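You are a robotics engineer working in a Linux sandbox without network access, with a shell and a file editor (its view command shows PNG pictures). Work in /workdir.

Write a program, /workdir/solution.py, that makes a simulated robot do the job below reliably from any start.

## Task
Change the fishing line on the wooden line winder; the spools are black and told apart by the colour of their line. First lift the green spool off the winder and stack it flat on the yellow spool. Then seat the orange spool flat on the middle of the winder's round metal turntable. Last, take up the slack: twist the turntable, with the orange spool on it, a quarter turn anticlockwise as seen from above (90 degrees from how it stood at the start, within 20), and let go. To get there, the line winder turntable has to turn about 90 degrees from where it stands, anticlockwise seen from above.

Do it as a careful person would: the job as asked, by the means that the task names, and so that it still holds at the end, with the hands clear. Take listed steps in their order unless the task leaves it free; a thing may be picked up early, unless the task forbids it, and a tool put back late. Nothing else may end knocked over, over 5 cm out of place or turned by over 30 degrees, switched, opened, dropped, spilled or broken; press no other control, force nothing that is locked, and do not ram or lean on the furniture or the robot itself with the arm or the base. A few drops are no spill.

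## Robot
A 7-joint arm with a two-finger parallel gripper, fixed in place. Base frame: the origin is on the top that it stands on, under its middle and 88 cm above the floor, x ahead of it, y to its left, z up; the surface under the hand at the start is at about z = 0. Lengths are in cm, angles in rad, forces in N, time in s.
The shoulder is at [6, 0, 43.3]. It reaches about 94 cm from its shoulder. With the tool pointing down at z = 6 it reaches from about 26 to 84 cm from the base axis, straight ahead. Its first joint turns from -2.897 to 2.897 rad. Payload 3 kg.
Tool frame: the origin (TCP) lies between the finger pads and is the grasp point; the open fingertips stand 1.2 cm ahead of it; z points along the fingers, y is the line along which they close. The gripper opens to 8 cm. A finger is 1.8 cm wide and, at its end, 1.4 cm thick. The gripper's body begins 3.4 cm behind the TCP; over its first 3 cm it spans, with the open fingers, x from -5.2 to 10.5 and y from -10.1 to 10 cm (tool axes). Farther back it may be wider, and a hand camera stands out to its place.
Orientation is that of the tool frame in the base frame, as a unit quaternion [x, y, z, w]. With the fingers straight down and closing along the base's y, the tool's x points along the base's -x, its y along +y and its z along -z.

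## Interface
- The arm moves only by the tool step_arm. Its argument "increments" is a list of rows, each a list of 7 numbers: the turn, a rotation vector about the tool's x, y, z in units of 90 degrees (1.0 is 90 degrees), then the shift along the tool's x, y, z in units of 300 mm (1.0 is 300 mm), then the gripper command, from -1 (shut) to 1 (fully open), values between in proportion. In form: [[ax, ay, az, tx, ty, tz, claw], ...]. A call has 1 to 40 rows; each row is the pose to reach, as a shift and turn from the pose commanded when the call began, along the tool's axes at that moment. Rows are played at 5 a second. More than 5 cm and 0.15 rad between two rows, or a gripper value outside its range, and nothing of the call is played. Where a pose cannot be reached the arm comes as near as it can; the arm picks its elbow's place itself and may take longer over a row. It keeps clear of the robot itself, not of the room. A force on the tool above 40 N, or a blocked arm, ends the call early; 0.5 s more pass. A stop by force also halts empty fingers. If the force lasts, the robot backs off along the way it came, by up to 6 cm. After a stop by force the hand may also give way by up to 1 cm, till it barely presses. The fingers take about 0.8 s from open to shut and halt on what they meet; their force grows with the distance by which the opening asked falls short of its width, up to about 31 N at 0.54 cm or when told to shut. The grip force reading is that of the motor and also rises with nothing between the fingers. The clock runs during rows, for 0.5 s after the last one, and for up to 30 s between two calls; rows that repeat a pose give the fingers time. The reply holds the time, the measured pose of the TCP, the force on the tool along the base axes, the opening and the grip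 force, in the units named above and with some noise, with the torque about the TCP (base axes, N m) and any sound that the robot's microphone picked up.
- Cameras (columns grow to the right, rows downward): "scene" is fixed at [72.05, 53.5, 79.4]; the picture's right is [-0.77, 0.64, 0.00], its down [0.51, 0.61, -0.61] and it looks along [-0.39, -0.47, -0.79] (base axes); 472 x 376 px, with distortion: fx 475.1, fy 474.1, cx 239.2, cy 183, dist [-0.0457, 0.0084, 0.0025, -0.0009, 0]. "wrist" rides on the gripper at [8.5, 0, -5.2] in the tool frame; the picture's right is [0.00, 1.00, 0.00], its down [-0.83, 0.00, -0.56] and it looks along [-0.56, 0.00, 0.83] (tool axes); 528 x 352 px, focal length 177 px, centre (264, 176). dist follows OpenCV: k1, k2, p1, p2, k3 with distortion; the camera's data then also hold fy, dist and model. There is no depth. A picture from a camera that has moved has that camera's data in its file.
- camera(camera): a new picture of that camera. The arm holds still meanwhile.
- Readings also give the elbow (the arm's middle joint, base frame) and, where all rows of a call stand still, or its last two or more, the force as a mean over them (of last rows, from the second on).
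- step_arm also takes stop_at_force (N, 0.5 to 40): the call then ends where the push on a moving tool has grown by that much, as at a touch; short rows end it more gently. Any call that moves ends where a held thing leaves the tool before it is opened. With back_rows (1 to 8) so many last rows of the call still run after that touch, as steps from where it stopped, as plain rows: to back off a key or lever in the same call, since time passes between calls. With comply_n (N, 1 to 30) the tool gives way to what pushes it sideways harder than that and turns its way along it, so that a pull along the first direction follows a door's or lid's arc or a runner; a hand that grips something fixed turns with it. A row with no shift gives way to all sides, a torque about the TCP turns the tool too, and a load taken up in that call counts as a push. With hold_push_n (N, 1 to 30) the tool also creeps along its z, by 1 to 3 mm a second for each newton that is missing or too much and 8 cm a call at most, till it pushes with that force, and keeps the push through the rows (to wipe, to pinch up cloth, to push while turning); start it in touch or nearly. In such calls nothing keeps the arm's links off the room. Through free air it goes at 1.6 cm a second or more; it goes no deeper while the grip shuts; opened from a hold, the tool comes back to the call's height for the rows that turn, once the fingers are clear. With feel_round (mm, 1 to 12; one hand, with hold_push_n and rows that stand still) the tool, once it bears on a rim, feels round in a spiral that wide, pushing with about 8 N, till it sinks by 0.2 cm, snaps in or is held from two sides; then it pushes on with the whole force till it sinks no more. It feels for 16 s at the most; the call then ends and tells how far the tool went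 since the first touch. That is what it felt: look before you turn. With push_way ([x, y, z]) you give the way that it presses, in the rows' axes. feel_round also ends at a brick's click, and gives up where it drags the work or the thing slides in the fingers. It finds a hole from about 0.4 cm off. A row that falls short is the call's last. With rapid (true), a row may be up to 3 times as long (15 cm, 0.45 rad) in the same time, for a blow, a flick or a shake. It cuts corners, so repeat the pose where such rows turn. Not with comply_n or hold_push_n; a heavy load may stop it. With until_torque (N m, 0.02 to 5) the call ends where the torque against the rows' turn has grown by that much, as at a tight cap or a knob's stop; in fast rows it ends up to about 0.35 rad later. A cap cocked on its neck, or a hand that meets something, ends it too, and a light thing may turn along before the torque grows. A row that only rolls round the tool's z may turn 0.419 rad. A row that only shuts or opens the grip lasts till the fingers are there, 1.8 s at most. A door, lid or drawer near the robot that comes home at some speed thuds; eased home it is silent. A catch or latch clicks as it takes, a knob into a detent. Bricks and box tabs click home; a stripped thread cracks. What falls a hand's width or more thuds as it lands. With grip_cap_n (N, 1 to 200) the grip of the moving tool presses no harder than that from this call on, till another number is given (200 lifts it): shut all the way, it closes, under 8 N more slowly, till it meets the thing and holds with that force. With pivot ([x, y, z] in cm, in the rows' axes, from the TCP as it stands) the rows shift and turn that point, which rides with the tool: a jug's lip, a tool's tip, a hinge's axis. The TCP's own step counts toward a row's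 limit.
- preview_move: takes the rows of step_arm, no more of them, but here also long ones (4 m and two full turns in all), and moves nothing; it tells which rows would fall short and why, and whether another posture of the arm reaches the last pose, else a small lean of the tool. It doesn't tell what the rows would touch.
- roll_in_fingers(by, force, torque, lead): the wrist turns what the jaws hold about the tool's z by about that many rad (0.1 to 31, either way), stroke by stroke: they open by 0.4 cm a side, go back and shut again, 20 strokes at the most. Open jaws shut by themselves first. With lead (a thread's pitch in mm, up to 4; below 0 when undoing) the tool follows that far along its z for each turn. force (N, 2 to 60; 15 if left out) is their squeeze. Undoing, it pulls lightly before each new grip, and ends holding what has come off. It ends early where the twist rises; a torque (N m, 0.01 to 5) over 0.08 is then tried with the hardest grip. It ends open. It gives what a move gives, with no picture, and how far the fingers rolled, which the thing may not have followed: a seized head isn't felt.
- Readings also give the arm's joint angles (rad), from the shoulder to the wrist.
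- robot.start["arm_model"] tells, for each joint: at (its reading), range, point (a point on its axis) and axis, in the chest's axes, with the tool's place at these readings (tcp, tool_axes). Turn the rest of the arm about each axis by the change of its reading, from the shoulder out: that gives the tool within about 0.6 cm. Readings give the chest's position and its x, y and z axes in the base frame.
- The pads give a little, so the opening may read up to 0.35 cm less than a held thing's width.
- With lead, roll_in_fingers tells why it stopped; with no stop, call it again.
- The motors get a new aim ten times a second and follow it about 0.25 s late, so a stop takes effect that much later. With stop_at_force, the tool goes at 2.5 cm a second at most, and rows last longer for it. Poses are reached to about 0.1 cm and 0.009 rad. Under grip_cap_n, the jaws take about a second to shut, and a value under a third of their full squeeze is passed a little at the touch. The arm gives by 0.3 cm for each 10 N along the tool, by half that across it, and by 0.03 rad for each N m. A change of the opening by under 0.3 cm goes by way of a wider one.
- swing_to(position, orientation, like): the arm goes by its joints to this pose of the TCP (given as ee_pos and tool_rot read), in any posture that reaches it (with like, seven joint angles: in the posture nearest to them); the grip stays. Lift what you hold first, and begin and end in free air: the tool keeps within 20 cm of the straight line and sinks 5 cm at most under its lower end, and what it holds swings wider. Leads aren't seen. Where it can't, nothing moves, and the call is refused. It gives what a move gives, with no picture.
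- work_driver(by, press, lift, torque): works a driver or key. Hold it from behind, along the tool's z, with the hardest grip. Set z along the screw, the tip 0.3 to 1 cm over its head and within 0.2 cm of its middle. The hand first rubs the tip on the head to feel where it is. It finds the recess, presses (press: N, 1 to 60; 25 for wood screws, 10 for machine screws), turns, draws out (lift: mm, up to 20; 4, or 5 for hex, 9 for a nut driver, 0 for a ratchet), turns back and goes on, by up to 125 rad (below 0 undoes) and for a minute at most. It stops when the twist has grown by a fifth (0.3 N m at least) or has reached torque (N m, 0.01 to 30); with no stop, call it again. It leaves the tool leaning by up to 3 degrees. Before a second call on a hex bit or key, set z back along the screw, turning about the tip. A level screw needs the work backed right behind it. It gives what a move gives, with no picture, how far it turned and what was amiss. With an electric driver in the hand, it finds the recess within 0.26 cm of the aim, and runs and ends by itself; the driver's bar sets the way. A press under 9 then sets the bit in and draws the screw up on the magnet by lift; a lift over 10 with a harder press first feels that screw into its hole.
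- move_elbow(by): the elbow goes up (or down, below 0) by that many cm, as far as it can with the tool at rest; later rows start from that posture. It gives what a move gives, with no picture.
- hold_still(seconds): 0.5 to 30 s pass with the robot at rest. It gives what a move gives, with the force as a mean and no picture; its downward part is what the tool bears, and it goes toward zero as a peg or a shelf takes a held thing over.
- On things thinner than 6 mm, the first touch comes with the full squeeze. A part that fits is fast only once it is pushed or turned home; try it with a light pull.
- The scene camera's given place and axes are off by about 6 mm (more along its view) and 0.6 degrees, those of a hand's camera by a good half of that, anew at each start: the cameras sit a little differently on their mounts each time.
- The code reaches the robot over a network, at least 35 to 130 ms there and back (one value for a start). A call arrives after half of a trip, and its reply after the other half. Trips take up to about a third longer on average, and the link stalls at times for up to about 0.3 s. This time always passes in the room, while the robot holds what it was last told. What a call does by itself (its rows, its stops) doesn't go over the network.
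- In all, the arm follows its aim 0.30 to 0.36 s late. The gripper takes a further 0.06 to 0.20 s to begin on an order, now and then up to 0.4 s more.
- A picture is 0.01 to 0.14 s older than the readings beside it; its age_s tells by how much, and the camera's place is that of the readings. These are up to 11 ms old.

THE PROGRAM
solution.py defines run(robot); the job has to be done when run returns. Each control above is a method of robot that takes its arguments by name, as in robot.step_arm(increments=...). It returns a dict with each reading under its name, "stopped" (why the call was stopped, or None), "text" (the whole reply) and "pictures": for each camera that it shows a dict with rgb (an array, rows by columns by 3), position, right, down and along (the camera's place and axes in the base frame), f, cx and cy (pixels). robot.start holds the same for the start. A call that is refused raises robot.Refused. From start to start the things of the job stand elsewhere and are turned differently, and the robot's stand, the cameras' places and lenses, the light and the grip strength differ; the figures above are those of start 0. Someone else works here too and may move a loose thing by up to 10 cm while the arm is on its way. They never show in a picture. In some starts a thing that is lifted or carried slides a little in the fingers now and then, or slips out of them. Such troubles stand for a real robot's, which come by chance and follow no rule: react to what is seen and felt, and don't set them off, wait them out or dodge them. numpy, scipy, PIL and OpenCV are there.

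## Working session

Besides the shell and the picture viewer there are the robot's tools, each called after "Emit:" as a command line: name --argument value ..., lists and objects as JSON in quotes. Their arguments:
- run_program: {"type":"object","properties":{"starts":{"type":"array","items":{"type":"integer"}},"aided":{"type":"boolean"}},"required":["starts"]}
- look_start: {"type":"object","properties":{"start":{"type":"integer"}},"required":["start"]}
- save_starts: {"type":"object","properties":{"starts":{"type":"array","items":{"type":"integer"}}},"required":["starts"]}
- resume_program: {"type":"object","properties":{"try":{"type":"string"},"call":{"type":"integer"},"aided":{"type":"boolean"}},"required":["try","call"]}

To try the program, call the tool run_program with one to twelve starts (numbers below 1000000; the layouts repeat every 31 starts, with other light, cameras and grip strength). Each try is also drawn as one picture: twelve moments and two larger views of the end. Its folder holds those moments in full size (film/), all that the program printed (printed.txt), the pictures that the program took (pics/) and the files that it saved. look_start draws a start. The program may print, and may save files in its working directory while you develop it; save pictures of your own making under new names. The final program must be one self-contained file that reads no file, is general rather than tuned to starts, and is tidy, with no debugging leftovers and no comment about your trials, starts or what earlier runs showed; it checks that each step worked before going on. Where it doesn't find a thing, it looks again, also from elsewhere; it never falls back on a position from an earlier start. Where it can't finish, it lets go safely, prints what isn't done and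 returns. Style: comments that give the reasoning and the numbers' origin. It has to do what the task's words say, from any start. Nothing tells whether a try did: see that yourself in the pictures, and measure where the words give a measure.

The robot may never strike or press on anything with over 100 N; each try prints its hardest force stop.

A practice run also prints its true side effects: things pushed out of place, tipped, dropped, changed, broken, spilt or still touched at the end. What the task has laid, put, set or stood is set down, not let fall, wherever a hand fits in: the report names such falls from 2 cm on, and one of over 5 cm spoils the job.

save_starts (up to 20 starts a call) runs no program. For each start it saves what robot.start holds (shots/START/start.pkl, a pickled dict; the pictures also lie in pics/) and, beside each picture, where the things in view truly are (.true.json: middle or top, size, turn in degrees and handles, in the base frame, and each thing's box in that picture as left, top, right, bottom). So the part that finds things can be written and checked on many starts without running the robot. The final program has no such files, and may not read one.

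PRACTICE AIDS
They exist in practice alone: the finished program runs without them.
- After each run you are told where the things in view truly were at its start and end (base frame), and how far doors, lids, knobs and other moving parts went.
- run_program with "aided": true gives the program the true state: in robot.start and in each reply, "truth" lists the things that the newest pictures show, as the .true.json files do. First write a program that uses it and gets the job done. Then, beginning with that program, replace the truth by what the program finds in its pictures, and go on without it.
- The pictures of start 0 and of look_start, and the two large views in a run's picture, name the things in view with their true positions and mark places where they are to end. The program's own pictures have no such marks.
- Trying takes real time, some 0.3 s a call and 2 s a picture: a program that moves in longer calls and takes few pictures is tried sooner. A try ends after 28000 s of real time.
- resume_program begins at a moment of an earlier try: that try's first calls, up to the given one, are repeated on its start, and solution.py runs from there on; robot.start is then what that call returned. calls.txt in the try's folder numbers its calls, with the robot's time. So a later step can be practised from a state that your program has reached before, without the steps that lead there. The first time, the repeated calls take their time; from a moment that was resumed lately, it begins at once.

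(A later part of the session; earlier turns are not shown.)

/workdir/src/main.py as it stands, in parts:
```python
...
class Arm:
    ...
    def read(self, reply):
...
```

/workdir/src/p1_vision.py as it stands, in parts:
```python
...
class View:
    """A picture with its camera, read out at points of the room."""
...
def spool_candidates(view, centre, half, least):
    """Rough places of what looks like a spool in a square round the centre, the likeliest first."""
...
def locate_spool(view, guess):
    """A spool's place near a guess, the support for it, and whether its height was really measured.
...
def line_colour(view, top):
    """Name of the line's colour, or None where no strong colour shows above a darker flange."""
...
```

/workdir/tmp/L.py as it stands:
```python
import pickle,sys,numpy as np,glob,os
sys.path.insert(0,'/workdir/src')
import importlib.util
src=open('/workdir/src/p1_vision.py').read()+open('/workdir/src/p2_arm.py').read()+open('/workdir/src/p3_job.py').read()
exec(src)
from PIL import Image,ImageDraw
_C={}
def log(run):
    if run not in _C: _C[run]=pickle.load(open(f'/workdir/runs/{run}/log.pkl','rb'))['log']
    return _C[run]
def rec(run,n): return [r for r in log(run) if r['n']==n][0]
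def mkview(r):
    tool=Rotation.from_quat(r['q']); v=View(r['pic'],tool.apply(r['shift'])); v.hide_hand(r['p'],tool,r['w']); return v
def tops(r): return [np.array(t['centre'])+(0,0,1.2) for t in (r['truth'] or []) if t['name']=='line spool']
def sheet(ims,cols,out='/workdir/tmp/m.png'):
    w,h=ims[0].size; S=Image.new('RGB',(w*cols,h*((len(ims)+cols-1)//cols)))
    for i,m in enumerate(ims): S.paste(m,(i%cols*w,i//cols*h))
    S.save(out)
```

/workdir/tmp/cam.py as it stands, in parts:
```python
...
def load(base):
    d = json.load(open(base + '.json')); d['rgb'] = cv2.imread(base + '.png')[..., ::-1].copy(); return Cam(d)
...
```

Emit:
run_program --starts '[113,115,116,117,120,122,123,200,203,205,210,214]' --aided false

```text
start 113: the program ran to its end; ended at 208 s after 168 calls; force stops 0; side effects: none; picture: runs/033_start113/film.png
truly, at the start (base frame, cm): line spool middle [64.3, 13.4, 3.5], turned 135.0 degrees; line spool middle [34.9, 35.4, 1.2], turned 15.0 degrees; line spool middle [54.0, 33.5, 1.2], turned 76.0 degrees; line winder's spool seat top [64.3, 13.4, 2.3], turned -135.0 degrees; line winder turntable middle [64.3, 13.4, 2.1], turned to -0.0 degrees (shut 0.0, open 360.0); line winder crank middle [47.4, 3.5, 14.0], turned to -0.0 degrees (shut 0.0, open 360.0); lure drawer middle [23.8, -26.7, 23.4], slid to 0.0 (shut 0.0, open 17.0); spool drawer middle [23.8, -26.7, 14.2], slid to 0.0 (shut 0.0, open 17.0)
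truly, at the end (base frame, cm): line spool middle [34.8, 35.4, 3.6], turned 135.0 degrees; line spool middle [34.9, 35.4, 1.2], turned 15.0 degrees; line spool middle [64.2, 13.5, 3.5], turned -132.0 degrees; line winder's spool seat top [64.3, 13.4, 2.3], turned -45.0 degrees; line winder turntable middle [64.3, 13.4, 2.1], turned to 90.5 degrees (shut 0.0, open 360.0); line winder crank middle [47.4, 3.5, 14.0], turned to -0.0 degrees (shut 0.0, open 360.0); empty can middle [64.3, 48.9, 5.8], turned -75.0 degrees; empty can middle [73.5, 39.7, 5.8], turned -175.0 degrees
truly, parts that move: line winder turntable turns from 0 (shut) to 360 (open) degrees: -0 at the start, -0 to 90.5 on the way, 90.5 at the end; line winder crank turns from 0 (shut) to 360 (open) degrees: -0 at the start, -0 to -0 on the way, -0 at the end; lure drawer slides from 0 (shut) to 170 (open) mm: 0 at the start, 0 to 0 on the way, 0 at the end; spool drawer slides from 0 (shut) to 170 (open) mm: 0 at the start, 0 to 0 on the way, 0 at the end
Done; the turntable has turned 90 degrees.

start 115: the program ran to its end; ended at 177 s after 148 calls; force stops 0; side effects: none; picture: runs/033_start115/film.png
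truly, at the start (base frame, cm): line spool middle [53.7, 9.9, 3.5], turned 135.0 degrees; line spool middle [15.2, 31.0, 1.2], turned 176.0 degrees; line spool middle [31.7, 40.5, 1.2], turned -149.0 degrees; line winder's spool seat top [53.7, 9.9, 2.3], turned -135.0 degrees; line winder turntable middle [53.7, 9.9, 2.1], turned to -0.0 degrees (shut 0.0, open 360.0); line winder crank middle [36.8, -0.1, 14.0], turned to -0.0 degrees (shut 0.0, open 360.0); fishing lure middle [17.1, -19.5, 23.9], turned -136.0 degrees
truly, at the end (base frame, cm): line spool middle [15.2, 30.9, 3.6], turned 87.0 degrees; line spool middle [15.2, 31.0, 1.2], turned 176.0 degrees; line spool middle [53.6, 10.0, 3.5], turned -50.0 degrees; line winder's spool seat top [53.7, 9.9, 2.3], turned -45.0 degrees; line winder turntable middle [53.7, 9.9, 2.1], turned to 89.9 degrees (shut 0.0, open 360.0); empty can middle [49.1, 49.9, 5.8], turned -75.0 degrees; line winder crank middle [36.8, -0.1, 14.0], turned to -0.0 degrees (shut 0.0, open 360.0)
truly, parts that move: line winder turntable turns from 0 (shut) to 360 (open) degrees: -0 at the start, -0.3 to 90.8 on the way, 89.9 at the end; line winder crank turns from 0 (shut) to 360 (open) degrees: -0 at the start, -0 to -0 on the way, -0 at the end
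Done; the turntable has turned 88 degrees.

start 116: the program ran to its end; ended at 228 s after 195 calls; force stops 0; side effects: none; picture: runs/033_start116/film.png
truly, at the start (base frame, cm): line spool middle [60.8, 9.9, 3.5], turned 135.0 degrees; line spool middle [33.7, 32.1, 1.2], turned -152.0 degrees; line spool middle [52.7, 25.1, 1.2], turned 135.0 degrees; line winder's spool seat top [60.8, 9.9, 2.3], turned -135.0 degrees; line winder turntable middle [60.8, 9.9, 2.1], turned to -0.0 degrees (shut 0.0, open 360.0); line winder crank middle [43.9, -0.1, 14.0], turned to -0.0 degrees (shut 0.0, open 360.0); fishing lure middle [26.5, -21.8, 23.9], turned -135.0 degrees; lure drawer middle [20.3, -30.2, 23.4], slid to 0.0 (shut 0.0, open 17.0); fishing lure middle [18.4, -29.4, 23.9], turned -136.0 degrees; spool drawer middle [20.3, -30.2, 14.2], slid to 0.0 (shut 0.0, open 17.0); sinker drawer middle [20.3, -30.2, 5.0], slid to 0.0 (shut 0.0, open 17.0)
truly, at the end (base frame, cm): line spool middle [33.6, 32.0, 3.6], turned 135.0 degrees; line spool middle [33.7, 32.1, 1.2], turned -152.0 degrees; line spool middle [60.8, 9.5, 3.5], turned -170.0 degrees; line winder's spool seat top [60.8, 9.9, 2.3], turned -44.0 degrees; line winder turntable middle [60.8, 9.9, 2.1], turned to 90.9 degrees (shut 0.0, open 360.0); empty can middle [73.2, 32.9, 5.8], turned -75.0 degrees
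truly, parts that move: line winder turntable turns from 0 (shut) to 360 (open) degrees: -0 at the start, -0 to 91.2 on the way, 90.9 at the end; line winder crank turns from 0 (shut) to 360 (open) degrees: -0 at the start, -0 to -0 on the way, -0 at the end; lure drawer slides from 0 (shut) to 170 (open) mm: 0 at the start, 0 to 0 on the way, 0 at the end; spool drawer slides from 0 (shut) to 170 (open) mm: 0 at the start, 0 to 0 on the way, 0 at the end; sinker drawer slides from 0 (shut) to 170 (open) mm: 0 at the start, 0 to 0 on the way, 0 at the end
Trying again: the hand met something.
Done; the turntable has turned 90 degrees.

start 117: the program ran to its end; ended at 170 s after 140 calls; force stops 0; side effects: none; picture: runs/033_start117/film.png
truly, at the start (base frame, cm): line spool middle [53.7, 9.9, 3.5], turned 135.0 degrees; line spool middle [23.8, 25.1, 1.2], turned 40.0 degrees; line spool middle [48.5, 22.2, 1.2], turned 135.0 degrees; line winder's spool seat top [53.7, 9.9, 2.3], turned -135.0 degrees; line winder turntable middle [53.7, 9.9, 2.1], turned to -0.0 degrees (shut 0.0, open 360.0); line winder crank middle [36.8, -0.1, 14.0], turned to -0.0 degrees (shut 0.0, open 360.0); snorkel middle [54.4, -2.7, 60.8], turned -135.0 degrees; lure drawer middle [13.2, -30.2, 23.4], slid to 0.0 (shut 0.0, open 17.0); spool drawer middle [13.2, -30.2, 14.2], slid to 0.0 (shut 0.0, open 17.0); sinker drawer middle [13.2, -30.2, 5.0], slid to 0.0 (shut 0.0, open 17.0)
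truly, at the end (base frame, cm): line spool middle [23.7, 24.9, 3.6], turned 118.0 degrees; line spool middle [23.8, 25.1, 1.2], turned 40.0 degrees; line spool middle [53.8, 9.9, 3.5], turned -141.0 degrees; line winder's spool seat top [53.7, 9.9, 2.3], turned -44.0 degrees; line winder turntable middle [53.7, 9.9, 2.1], turned to 90.8 degrees (shut 0.0, open 360.0); line winder crank middle [36.8, -0.1, 14.0], turned to -0.0 degrees (shut 0.0, open 360.0)
truly, parts that move: line winder turntable turns from 0 (shut) to 360 (open) degrees: -0 at the start, -0 to 90.8 on the way, 90.8 at the end; line winder crank turns from 0 (shut) to 360 (open) degrees: -0 at the start, -0 to -0 on the way, -0 at the end; lure drawer slides from 0 (shut) to 170 (open) mm: 0 at the start, 0 to 0 on the way, 0 at the end; spool drawer slides from 0 (shut) to 170 (open) mm: 0 at the start, 0 to 0 on the way, 0 at the end; sinker drawer slides from 0 (shut) to 170 (open) mm: 0 at the start, 0 to 0 on the way, 0 at the end
Done; the turntable has turned 88 degrees.

start 120: the program ran to its end; ended at 176 s after 145 calls; force stops 0; side effects: none; picture: runs/033_start120/film.png
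truly, at the start (base frame, cm): line spool middle [60.8, 9.9, 3.5], turned 135.0 degrees; line spool middle [30.4, 23.3, 1.2], turned -92.0 degrees; line spool middle [50.3, 33.2, 1.2], turned -20.0 degrees; line winder's spool seat top [60.8, 9.9, 2.3], turned -135.0 degrees; line winder turntable middle [60.8, 9.9, 2.1], turned to -0.0 degrees (shut 0.0, open 360.0); line winder crank middle [43.9, -0.1, 14.0], turned to -0.0 degrees (shut 0.0, open 360.0); lure drawer middle [20.3, -30.2, 23.4], slid to 0.0 (shut 0.0, open 17.0)
truly, at the end (base frame, cm): line spool middle [30.3, 23.4, 3.6], turned 142.0 degrees; line spool middle [30.4, 23.3, 1.2], turned -92.0 degrees; line spool middle [60.5, 10.0, 3.5], turned 39.0 degrees; line winder's spool seat top [60.8, 9.9, 2.3], turned -45.0 degrees; line winder turntable middle [60.8, 9.9, 2.1], turned to 89.7 degrees (shut 0.0, open 360.0); line winder crank middle [43.9, -0.1, 14.0], turned to -0.0 degrees (shut 0.0, open 360.0)
truly, parts that move: line winder turntable turns from 0 (shut) to 360 (open) degrees: -0 at the start, -0.8 to 89.7 on the way, 89.7 at the end; line winder crank turns from 0 (shut) to 360 (open) degrees: -0 at the start, -0 to -0 on the way, -0 at the end; lure drawer slides from 0 (shut) to 170 (open) mm: 0 at the start, 0 to 0 on the way, 0 at the end
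Done; the turntable has turned 90 degrees.

start 122: the program ran to its end; ended at 270 s after 225 calls; force stops 0; side effects: none; picture: runs/033_start122/film.png
truly, at the start (base frame, cm): line spool middle [60.8, 9.9, 3.5], turned 135.0 degrees; line spool middle [27.6, 33.3, 1.2], turned 167.0 degrees; line spool middle [54.2, 37.8, 1.2], turned -144.0 degrees; line winder's spool seat top [60.8, 9.9, 2.3], turned -135.0 degrees; line winder turntable middle [60.8, 9.9, 2.1], turned to -0.0 degrees (shut 0.0, open 360.0); line winder crank middle [43.9, -0.1, 14.0], turned to -0.0 degrees (shut 0.0, open 360.0); empty can middle [76.8, 37.2, 5.8], turned -175.0 degrees; empty can middle [67.6, 46.4, 5.8], turned -75.0 degrees
truly, at the end (base frame, cm): line spool middle [27.6, 33.3, 3.6], turned -171.0 degrees; line spool middle [27.6, 33.3, 1.2], turned 167.0 degrees; line spool middle [60.7, 9.7, 3.5], turned -2.0 degrees; line winder's spool seat top [60.8, 9.9, 2.3], turned -50.0 degrees; line winder turntable middle [60.8, 9.9, 2.1], turned to 85.4 degrees (shut 0.0, open 360.0); line winder crank middle [43.9, -0.1, 14.0], turned to -0.0 degrees (shut 0.0, open 360.0)
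truly, parts that move: line winder turntable turns from 0 (shut) to 360 (open) degrees: -0 at the start, -0 to 86 on the way, 85.4 at the end; line winder crank turns from 0 (shut) to 360 (open) degrees: -0 at the start, -0 to -0 on the way, -0 at the end
Trying again: the fingers did not close on the spool.
Done; the turntable has turned 86 degrees.

start 123: the program ran to its end; ended at 165 s after 142 calls; force stops 0; side effects: none; picture: runs/033_start123/film.png
truly, at the start (base frame, cm): line spool middle [60.8, 9.9, 3.5], turned 135.0 degrees; line spool middle [22.6, 25.2, 1.2], turned 180.0 degrees; line spool middle [42.2, 41.8, 1.2], turned 70.0 degrees; line winder's spool seat top [60.8, 9.9, 2.3], turned -135.0 degrees; line winder turntable middle [60.8, 9.9, 2.1], turned to -0.0 degrees (shut 0.0, open 360.0); line winder crank middle [43.9, -0.1, 14.0], turned to -0.0 degrees (shut 0.0, open 360.0); lure drawer middle [20.3, -30.2, 23.4], slid to 0.0 (shut 0.0, open 17.0)
truly, at the end (base frame, cm): line spool middle [22.6, 25.2, 3.6], turned -99.0 degrees; line spool middle [22.6, 25.2, 1.2], turned 180.0 degrees; line spool middle [60.7, 10.2, 3.5], turned 86.0 degrees; line winder's spool seat top [60.8, 9.9, 2.3], turned -49.0 degrees; line winder turntable middle [60.8, 9.9, 2.1], turned to 86.5 degrees (shut 0.0, open 360.0); line winder crank middle [43.9, -0.1, 14.0], turned to -0.0 degrees (shut 0.0, open 360.0)
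truly, parts that move: line winder turntable turns from 0 (shut) to 360 (open) degrees: -0 at the start, -0 to 87.6 on the way, 86.5 at the end; line winder crank turns from 0 (shut) to 360 (open) degrees: -0 at the start, -0 to -0 on the way, -0 at the end; lure drawer slides from 0 (shut) to 170 (open) mm: 0 at the start, 0 to 0 on the way, 0 at the end
Done; the turntable has turned 86 degrees.

start 200: the program ran to its end; ended at 186 s after 158 calls; force stops 0; side effects: none; picture: runs/033_start200/film.png
truly, at the start (base frame, cm): line spool middle [50.0, -36.0, 3.5], turned 90.0 degrees; line spool middle [25.2, -5.0, 1.2], turned 74.0 degrees; line spool middle [51.8, -16.7, 1.2], turned 129.0 degrees; line winder's spool seat top [50.0, -36.0, 2.3], turned -180.0 degrees; line winder turntable middle [50.0, -36.0, 2.1], turned to -0.0 degrees (shut 0.0, open 360.0); line winder crank middle [31.0, -31.1, 14.0], turned to -0.0 degrees (shut 0.0, open 360.0); empty can middle [75.0, -18.4, 5.8], turned -120.0 degrees; snorkel middle [41.6, -45.3, 60.8], turned 180.0 degrees; empty can middle [75.0, -31.4, 5.8], turned 140.0 degrees
truly, at the end (base frame, cm): line spool middle [25.2, -4.9, 3.6], turned 5.0 degrees; line spool middle [25.2, -5.0, 1.2], turned 74.0 degrees; line spool middle [50.1, -35.8, 3.5], turned -85.0 degrees; line winder's spool seat top [50.0, -36.0, 2.3], turned -89.0 degrees; line winder turntable middle [50.0, -36.0, 2.1], turned to 90.7 degrees (shut 0.0, open 360.0); line winder crank middle [31.0, -31.1, 14.0], turned to -0.0 degrees (shut 0.0, open 360.0); empty can middle [75.0, -18.4, 5.8], turned -120.0 degrees; empty can middle [75.0, -31.4, 5.8], turned 140.0 degrees
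truly, parts that move: line winder turntable turns from 0 (shut) to 360 (open) degrees: -0 at the start, -0.5 to 90.7 on the way, 90.7 at the end; line winder crank turns from 0 (shut) to 360 (open) degrees: -0 at the start, -0 to -0 on the way, -0 at the end; sinker drawer slides from 0 (shut) to 170 (open) mm: 0 at the start, 0 to 0 on the way, 0 at the end; spool drawer slides from 0 (shut) to 170 (open) mm: 0 at the start, 0 to 0 on the way, 0 at the end
Done; the turntable has turned 90 degrees.

start 203: the program ran to its end; ended at 183 s after 140 calls; force stops 0; side effects: none; picture: runs/033_start203/film.png
truly, at the start (base frame, cm): line spool middle [31.0, 50.0, 3.5], turned 180.0 degrees; line spool middle [-0.8, 31.3, 1.2], turned -82.0 degrees; line spool middle [1.3, 52.0, 1.2], turned -67.0 degrees; line winder's spool seat top [31.0, 50.0, 2.3], turned -90.0 degrees; line winder turntable middle [31.0, 50.0, 2.1], turned to -0.0 degrees (shut 0.0, open 360.0); line winder crank middle [26.1, 31.0, 14.0], turned to -0.0 degrees (shut 0.0, open 360.0); lure drawer middle [30.7, -7.0, 23.4], slid to 0.0 (shut 0.0, open 17.0); spool drawer middle [30.7, -7.0, 14.2], slid to 0.0 (shut 0.0, open 17.0)
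truly, at the end (base frame, cm): line spool middle [-0.8, 31.4, 3.6], turned 28.0 degrees; line spool middle [-0.8, 31.3, 1.2], turned -82.0 degrees; line spool middle [31.0, 50.0, 3.5], turned -128.0 degrees; line winder's spool seat top [31.0, 50.0, 2.3], turned 1.0 degrees; line winder turntable middle [31.0, 50.0, 2.1], turned to 90.9 degrees (shut 0.0, open 360.0); line winder crank middle [26.1, 31.0, 14.0], turned to -0.0 degrees (shut 0.0, open 360.0)
truly, parts that move: line winder turntable turns from 0 (shut) to 360 (open) degrees: -0 at the start, -0.1 to 90.9 on the way, 90.9 at the end; line winder crank turns from 0 (shut) to 360 (open) degrees: -0 at the start, -0 to -0 on the way, -0 at the end; lure drawer slides from 0 (shut) to 170 (open) mm: 0 at the start, 0 to 0 on the way, 0 at the end; spool drawer slides from 0 (shut) to 170 (open) mm: 0 at the start, 0 to 0 on the way, 0 at the end
Done; the turntable has turned 89 degrees.

start 205: the program ran to its end; ended at 187 s after 161 calls; force stops 0; side effects: none; picture: runs/033_start205/film.png
truly, at the start (base frame, cm): line spool middle [57.3, 6.4, 3.5], turned 135.0 degrees; line spool middle [25.5, 23.1, 1.2], turned 62.0 degrees; line spool middle [46.4, 31.8, 1.2], turned 25.0 degrees; line winder's spool seat top [57.3, 6.4, 2.3], turned -135.0 degrees; line winder turntable middle [57.3, 6.4, 2.1], turned to -0.0 degrees (shut 0.0, open 360.0); line winder crank middle [40.4, -3.6, 14.0], turned to -0.0 degrees (shut 0.0, open 360.0); lure drawer middle [16.8, -33.7, 23.4], slid to 0.0 (shut 0.0, open 17.0); spool drawer middle [16.8, -33.7, 14.2], slid to 0.0 (shut 0.0, open 17.0); sinker drawer middle [16.8, -33.7, 5.0], slid to 0.0 (shut 0.0, open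 17.0)
truly, at the end (base frame, cm): line spool middle [25.5, 23.1, 3.6], turned 105.0 degrees; line spool middle [25.5, 23.1, 1.2], turned 62.0 degrees; line spool middle [57.2, 6.1, 3.5], turned 117.0 degrees; line winder's spool seat top [57.3, 6.4, 2.3], turned -43.0 degrees; line winder turntable middle [57.3, 6.4, 2.1], turned to 92.1 degrees (shut 0.0, open 360.0); line winder crank middle [40.4, -3.6, 14.0], turned to -0.0 degrees (shut 0.0, open 360.0); empty can middle [62.6, 41.4, 5.8], turned -75.0 degrees
truly, parts that move: line winder turntable turns from 0 (shut) to 360 (open) degrees: -0 at the start, -0 to 92.1 on the way, 92.1 at the end; line winder crank turns from 0 (shut) to 360 (open) degrees: -0 at the start, -0 to -0 on the way, -0 at the end; lure drawer slides from 0 (shut) to 170 (open) mm: 0 at the start, 0 to 0 on the way, 0 at the end; spool drawer slides from 0 (shut) to 170 (open) mm: 0 at the start, 0 to 0 on the way, 0 at the end; sinker drawer slides from 0 (shut) to 170 (open) mm: 0 at the start, 0 to 0 on the way, 0 at the end
Done; the turntable has turned 92 degrees.

start 210: the program ran to its end; ended at 177 s after 133 calls; force stops 0; side effects: none; picture: runs/033_start210/film.png
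truly, at the start (base frame, cm): line spool middle [53.7, 9.9, 3.5], turned 135.0 degrees; line spool middle [23.8, 25.1, 1.2], turned 40.0 degrees; line spool middle [48.5, 22.2, 1.2], turned 135.0 degrees; line winder's spool seat top [53.7, 9.9, 2.3], turned -135.0 degrees; line winder turntable middle [53.7, 9.9, 2.1], turned to -0.0 degrees (shut 0.0, open 360.0); line winder crank middle [36.8, -0.1, 14.0], turned to -0.0 degrees (shut 0.0, open 360.0); lure drawer middle [13.2, -30.2, 23.4], slid to 0.0 (shut 0.0, open 17.0); spool drawer middle [13.2, -30.2, 14.2], slid to 0.0 (shut 0.0, open 17.0)
truly, at the end (base frame, cm): line spool middle [24.0, 25.1, 3.6], turned -122.0 degrees; line spool middle [23.8, 25.1, 1.2], turned 40.0 degrees; line spool middle [53.5, 10.0, 3.5], turned 167.0 degrees; line winder's spool seat top [53.7, 9.9, 2.3], turned -45.0 degrees; line winder turntable middle [53.7, 9.9, 2.1], turned to 90.2 degrees (shut 0.0, open 360.0); line winder crank middle [36.8, -0.1, 14.0], turned to -0.0 degrees (shut 0.0, open 360.0); empty can middle [69.0, 30.0, 5.8], turned -75.0 degrees
truly, parts that move: line winder turntable turns from 0 (shut) to 360 (open) degrees: -0 at the start, -0 to 90.2 on the way, 90.2 at the end; line winder crank turns from 0 (shut) to 360 (open) degrees: -0 at the start, -0 to -0 on the way, -0 at the end; lure drawer slides from 0 (shut) to 170 (open) mm: 0 at the start, 0 to 0 on the way, 0 at the end; spool drawer slides from 0 (shut) to 170 (open) mm: 0 at the start, 0 to 0 on the way, 0 at the end
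Done; the turntable has turned 90 degrees.

start 214: the program ran to its end; ended at 194 s after 222 calls; force stops 0; side effects: none; picture: runs/033_start214/film.png
truly, at the start (base frame, cm): line spool middle [60.8, 9.9, 3.5], turned 135.0 degrees; line spool middle [22.4, 13.9, 1.2], turned -116.0 degrees; line spool middle [46.2, 26.9, 1.2], turned -164.0 degrees; line winder's spool seat top [60.8, 9.9, 2.3], turned -135.0 degrees; line winder turntable middle [60.8, 9.9, 2.1], turned to -0.0 degrees (shut 0.0, open 360.0)
truly, at the end (base frame, cm): line spool middle [22.5, 14.0, 3.6], turned -54.0 degrees; line spool middle [22.4, 13.9, 1.2], turned -116.0 degrees; line spool middle [60.7, 9.8, 3.5], turned -139.0 degrees; line winder's spool seat top [60.8, 9.9, 2.3], turned -47.0 degrees; line winder turntable middle [60.8, 9.9, 2.1], turned to 88.3 degrees (shut 0.0, open 360.0); line winder crank middle [43.9, -0.1, 14.0], turned to -0.0 degrees (shut 0.0, open 360.0); empty can middle [68.8, 37.3, 5.8], turned -75.0 degrees
truly, parts that move: line winder turntable turns from 0 (shut) to 360 (open) degrees: -0 at the start, -0.1 to 88.3 on the way, 88.3 at the end; line winder crank turns from 0 (shut) to 360 (open) degrees: -0 at the start, -0 to -0 on the way, -0 at the end; sinker drawer slides from 0 (shut) to 170 (open) mm: 0 at the start, 0 to 0 on the way, 0 at the end; spool drawer slides from 0 (shut) to 170 (open) mm: 0 at the start, 0 to 0 on the way, 0 at the end
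Trying again: the hand met something.
Done; the turntable has turned 89 degrees.
```

View /workdir/runs/033_start214/film.png

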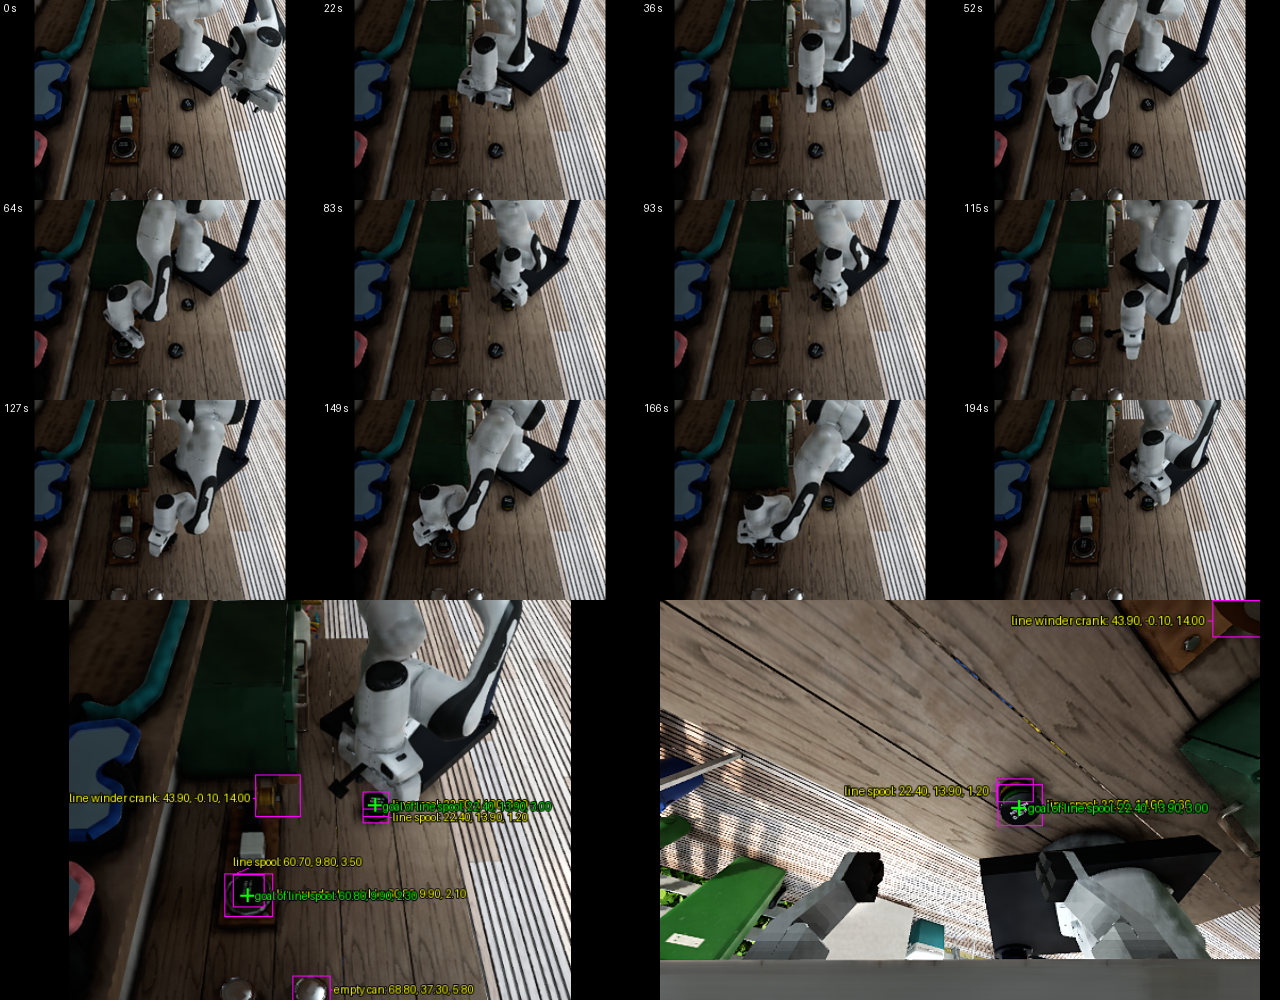

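```bash
cd /workdir; ls runs/033_start214 runs/033_start214/film; ls runs/033_start214/pics | tail -4; head -c 900 runs/033_start214/calls.txt; echo; for s in 116 122 214; do echo == $s; grep -v preview runs/033_start$s/calls.txt | grep -i -E "stop|left|slip|asked" | cut -c1-220 | head -12; done
```

```text
runs/033_start214:
calls.txt
film
film.png
pics
printed.txt
solution.py

runs/033_start214/film:
00_0s.png
01_22s.png
02_36s.png
03_52s.png
04_64s.png
05_83s.png
06_93s.png
07_115s.png
08_127s.png
09_149s.png
10_166s.png
11_194s.png
236_wrist.json
236_wrist.png
244_wrist.json
244_wrist.png
1 1.6 s preview_move
2 4.7 s step_arm
3 10.3 s step_arm
4 10.4 s camera
5 11.5 s step_arm
6 11.6 s camera
7 13.0 s step_arm
8 13.1 s camera
9 16.1 s step_arm
10 16.2 s camera
11 17.5 s step_arm
12 17.6 s camera
13 19.0 s step_arm
14 19.1 s camera
15 22.1 s step_arm
16 22.2 s camera
17 23.6 s step_arm
18 23.7 s camera
19 25.1 s step_arm
20 25.2 s camera
21 28.1 s step_arm
22 28.2 s camera
23 29.6 s step_arm
24 29.7 s camera
25 30.9 s step_arm
26 31.0 s camera
27 36.3 s preview_move
28 38.0 s step_arm
29 38.2 s preview_move
30 40.6 s step_arm
31 40.7 s camera
32 42.4 s swing_to
33 42.6 s preview_move
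34 44.9 s step_arm
35 45.0 s camera
36 45.7 s preview_move
37 47.9 s step_arm
38 48.0 s camera
39 48.6 s preview_move
40 51.9 s step_arm
41 52.0 s camera
42 52.5 s camera
43 54.1 s preview_move
44 54.4 s preview_move
45 56.9 s step_arm
46 57.1 s preview_move
47 58.9 s step_arm
48 59.0 s camera
== 116
== 122
== 214
```

```bash
cd /workdir; cat > tmp/tl.py <<'E'
exec(open('/workdir/tmp/L.py').read())
import json
for run in sys.argv[1:]:
    print('==',run); last={}
    for f in sorted(glob.glob(f'/workdir/runs/{run}/pics/*_wrist.json'))[17:]:
        d=json.load(open(f)); d=d.get('camera',d)
        pic=dict(d); pic['rgb']=np.array(Image.open(f[:-4]+'png').convert('RGB'))
        v=View(pic); out=[]
        for g in spool_candidates(v,v.eye,20,0.4)[:4]:
            top,s,m=locate_spool(v,g); c=line_colour(v,top)
            if c and s>0.2: out.append('%s(%.0f %.0f %.1f)'%(c[0],*top))
        print(os.path.basename(f)[:3],'z%.0f'%v.eye[2],' '.join(sorted(set(out))),end=' | ')
    print()
E
head -c 500 runs/033_start214/pics/236_wrist.json; echo; python tmp/tl.py 033_start214 033_start116 033_start122
```

```text
{"position": [59.64, -0.86, 13.22], "right": [-0.9973, 0.0737, 0.0047], "down": [0.0635, 0.8232, 0.5642], "along": [0.0377, 0.5628, -0.8257], "f": 177.1, "cx": 264.0, "cy": 176.0, "age_s": 0.052}
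== 033_start214
056 z20 o(45 28 4.7) o(46 27 2.4) y(24 17 4.7) | 063 z13 g(61 10 3.8) g(61 10 4.1) | 077 z12 y(23 14 2.4) | 134 z12 y(23 14 2.4) | 138 z12  | 142 z10  | 149 z13  | 156 z13 o(47 27 2.4) | 163 z13  | 167 z20  | 172 z20 o(47 21 2.4) | 176 z13 o(47 21 1.9) | 187 z12  | 191 z10  | 197 z13 o(61 10 3.8) o(61 10 4.0) | 202 z13 o(61 10 3.8) o(61 10 4.0) | 206 z13 o(61 10 3.8) o(61 10 4.1) | 210 z10 o(61 10 3.7) | 212 z10  | 214 z10  | 217 z10  | 219 z10  | 221 z10  | 223 z10  | 228 z13 o(61 10 3.8) o(61 10 4.1) | 232 z13 o(61 10 3.8) o(61 10 4.0) | 236 z13 o(61 10 3.8) o(61 10 4.1) | 244 z13 g(22 14 3.7) | 
== 033_start116
060 z20 o(52 26 4.7) o(53 25 2.4) | 064 z20 y(33 33 4.7) y(34 32 2.4) | 073 z13  | 084 z12  | 087 z10  | 094 z13 g(34 32 4.7) | 098 z13 g(34 32 4.7) | 103 z13 g(34 32 4.7) o(53 25 2.4) | 118 z20 o(53 19 2.4) | 122 z20 g(33 34 2.4) g(34 32 4.7) o(53 19 2.4) | 127 z20 o(52 19 4.7) o(53 18 2.4) | 137 z20 o(58 21 2.4) | 142 z20 g(33 34 2.4) g(34 32 4.7) o(58 21 2.4) | 146 z20  | 160 z12 o(61 10 6.0) | 163 z10  | 170 z13 o(61 10 4.1) | 174 z13 o(61 10 4.2) o(61 11 3.8) | 178 z13 o(61 10 4.1) o(61 11 3.8) | 183 z13 o(61 10 4.7) o(62 10 3.8) | 186 z10 o(61 10 4.7) o(62 10 3.8) | 188 z10 o(61 10 4.7) | 190 z10  | 193 z10 o(61 10 3.7) | 195 z10  | 197 z10  | 199 z10  | 201 z10  | 206 z13 o(61 10 3.8) o(61 10 4.2) | 210 z13 o(61 10 3.8) o(61 10 4.1) | 214 z13 o(61 10 4.1) | 221 z13 g(34 32 4.7) | 
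== 033_start122
058 z13 g(61 10 4.7) | 073 z20  | 077 z20 g(53 20 2.4) | 082 z20 g(52 21 4.7) g(53 21 2.4) o(53 37 4.7) o(54 38 2.4) | 095 z20 g(46 14 2.4) g(46 15 4.7) o(53 37 4.7) o(54 38 2.4) | 100 z20  | 107 z20 g(47 13 2.4) | 122 z20  | 126 z20 o(54 38 2.4) o(55 36 4.7) | 133 z20 g(48 16 4.7) | 138 z20 g(46 14 2.4) g(46 15 4.7) | 142 z13 g(47 14 2.4) | 151 z12  | 161 z12  | 164 z10 g(27 34 4.7) | 171 z13 g(27 34 4.7) g(28 33 3.8) | 175 z13 g(27 34 4.7) g(28 33 3.8) | 179 z13 o(54 38 2.4) | 183 z13 o(54 38 2.4) | 197 z12  | 200 z10 o(61 9 4.7) | 207 z13 o(61 10 3.8) o(61 9 4.7) | 211 z13 o(61 10 3.8) o(61 9 4.7) | 216 z13 o(61 10 3.8) o(61 10 4.7) | 221 z10 o(61 10 4.7) | 223 z10 o(61 10 3.8) o(61 10 4.7) | 225 z10 o(60 10 4.7) | 228 z10 o(61 9 4.7) | 230 z10 o(61 9 4.7) | 232 z10 o(61 9 4.7) | 234 z10 o(61 9 4.7) | 239 z13 o(61 10 3.8) o(61 9 4.7) | 243 z13 o(61 10 3.8) o(61 9 4.7) | 249 z13 g(28 33 4.7) | 253 z13 g(28 33 4.7) | 
```

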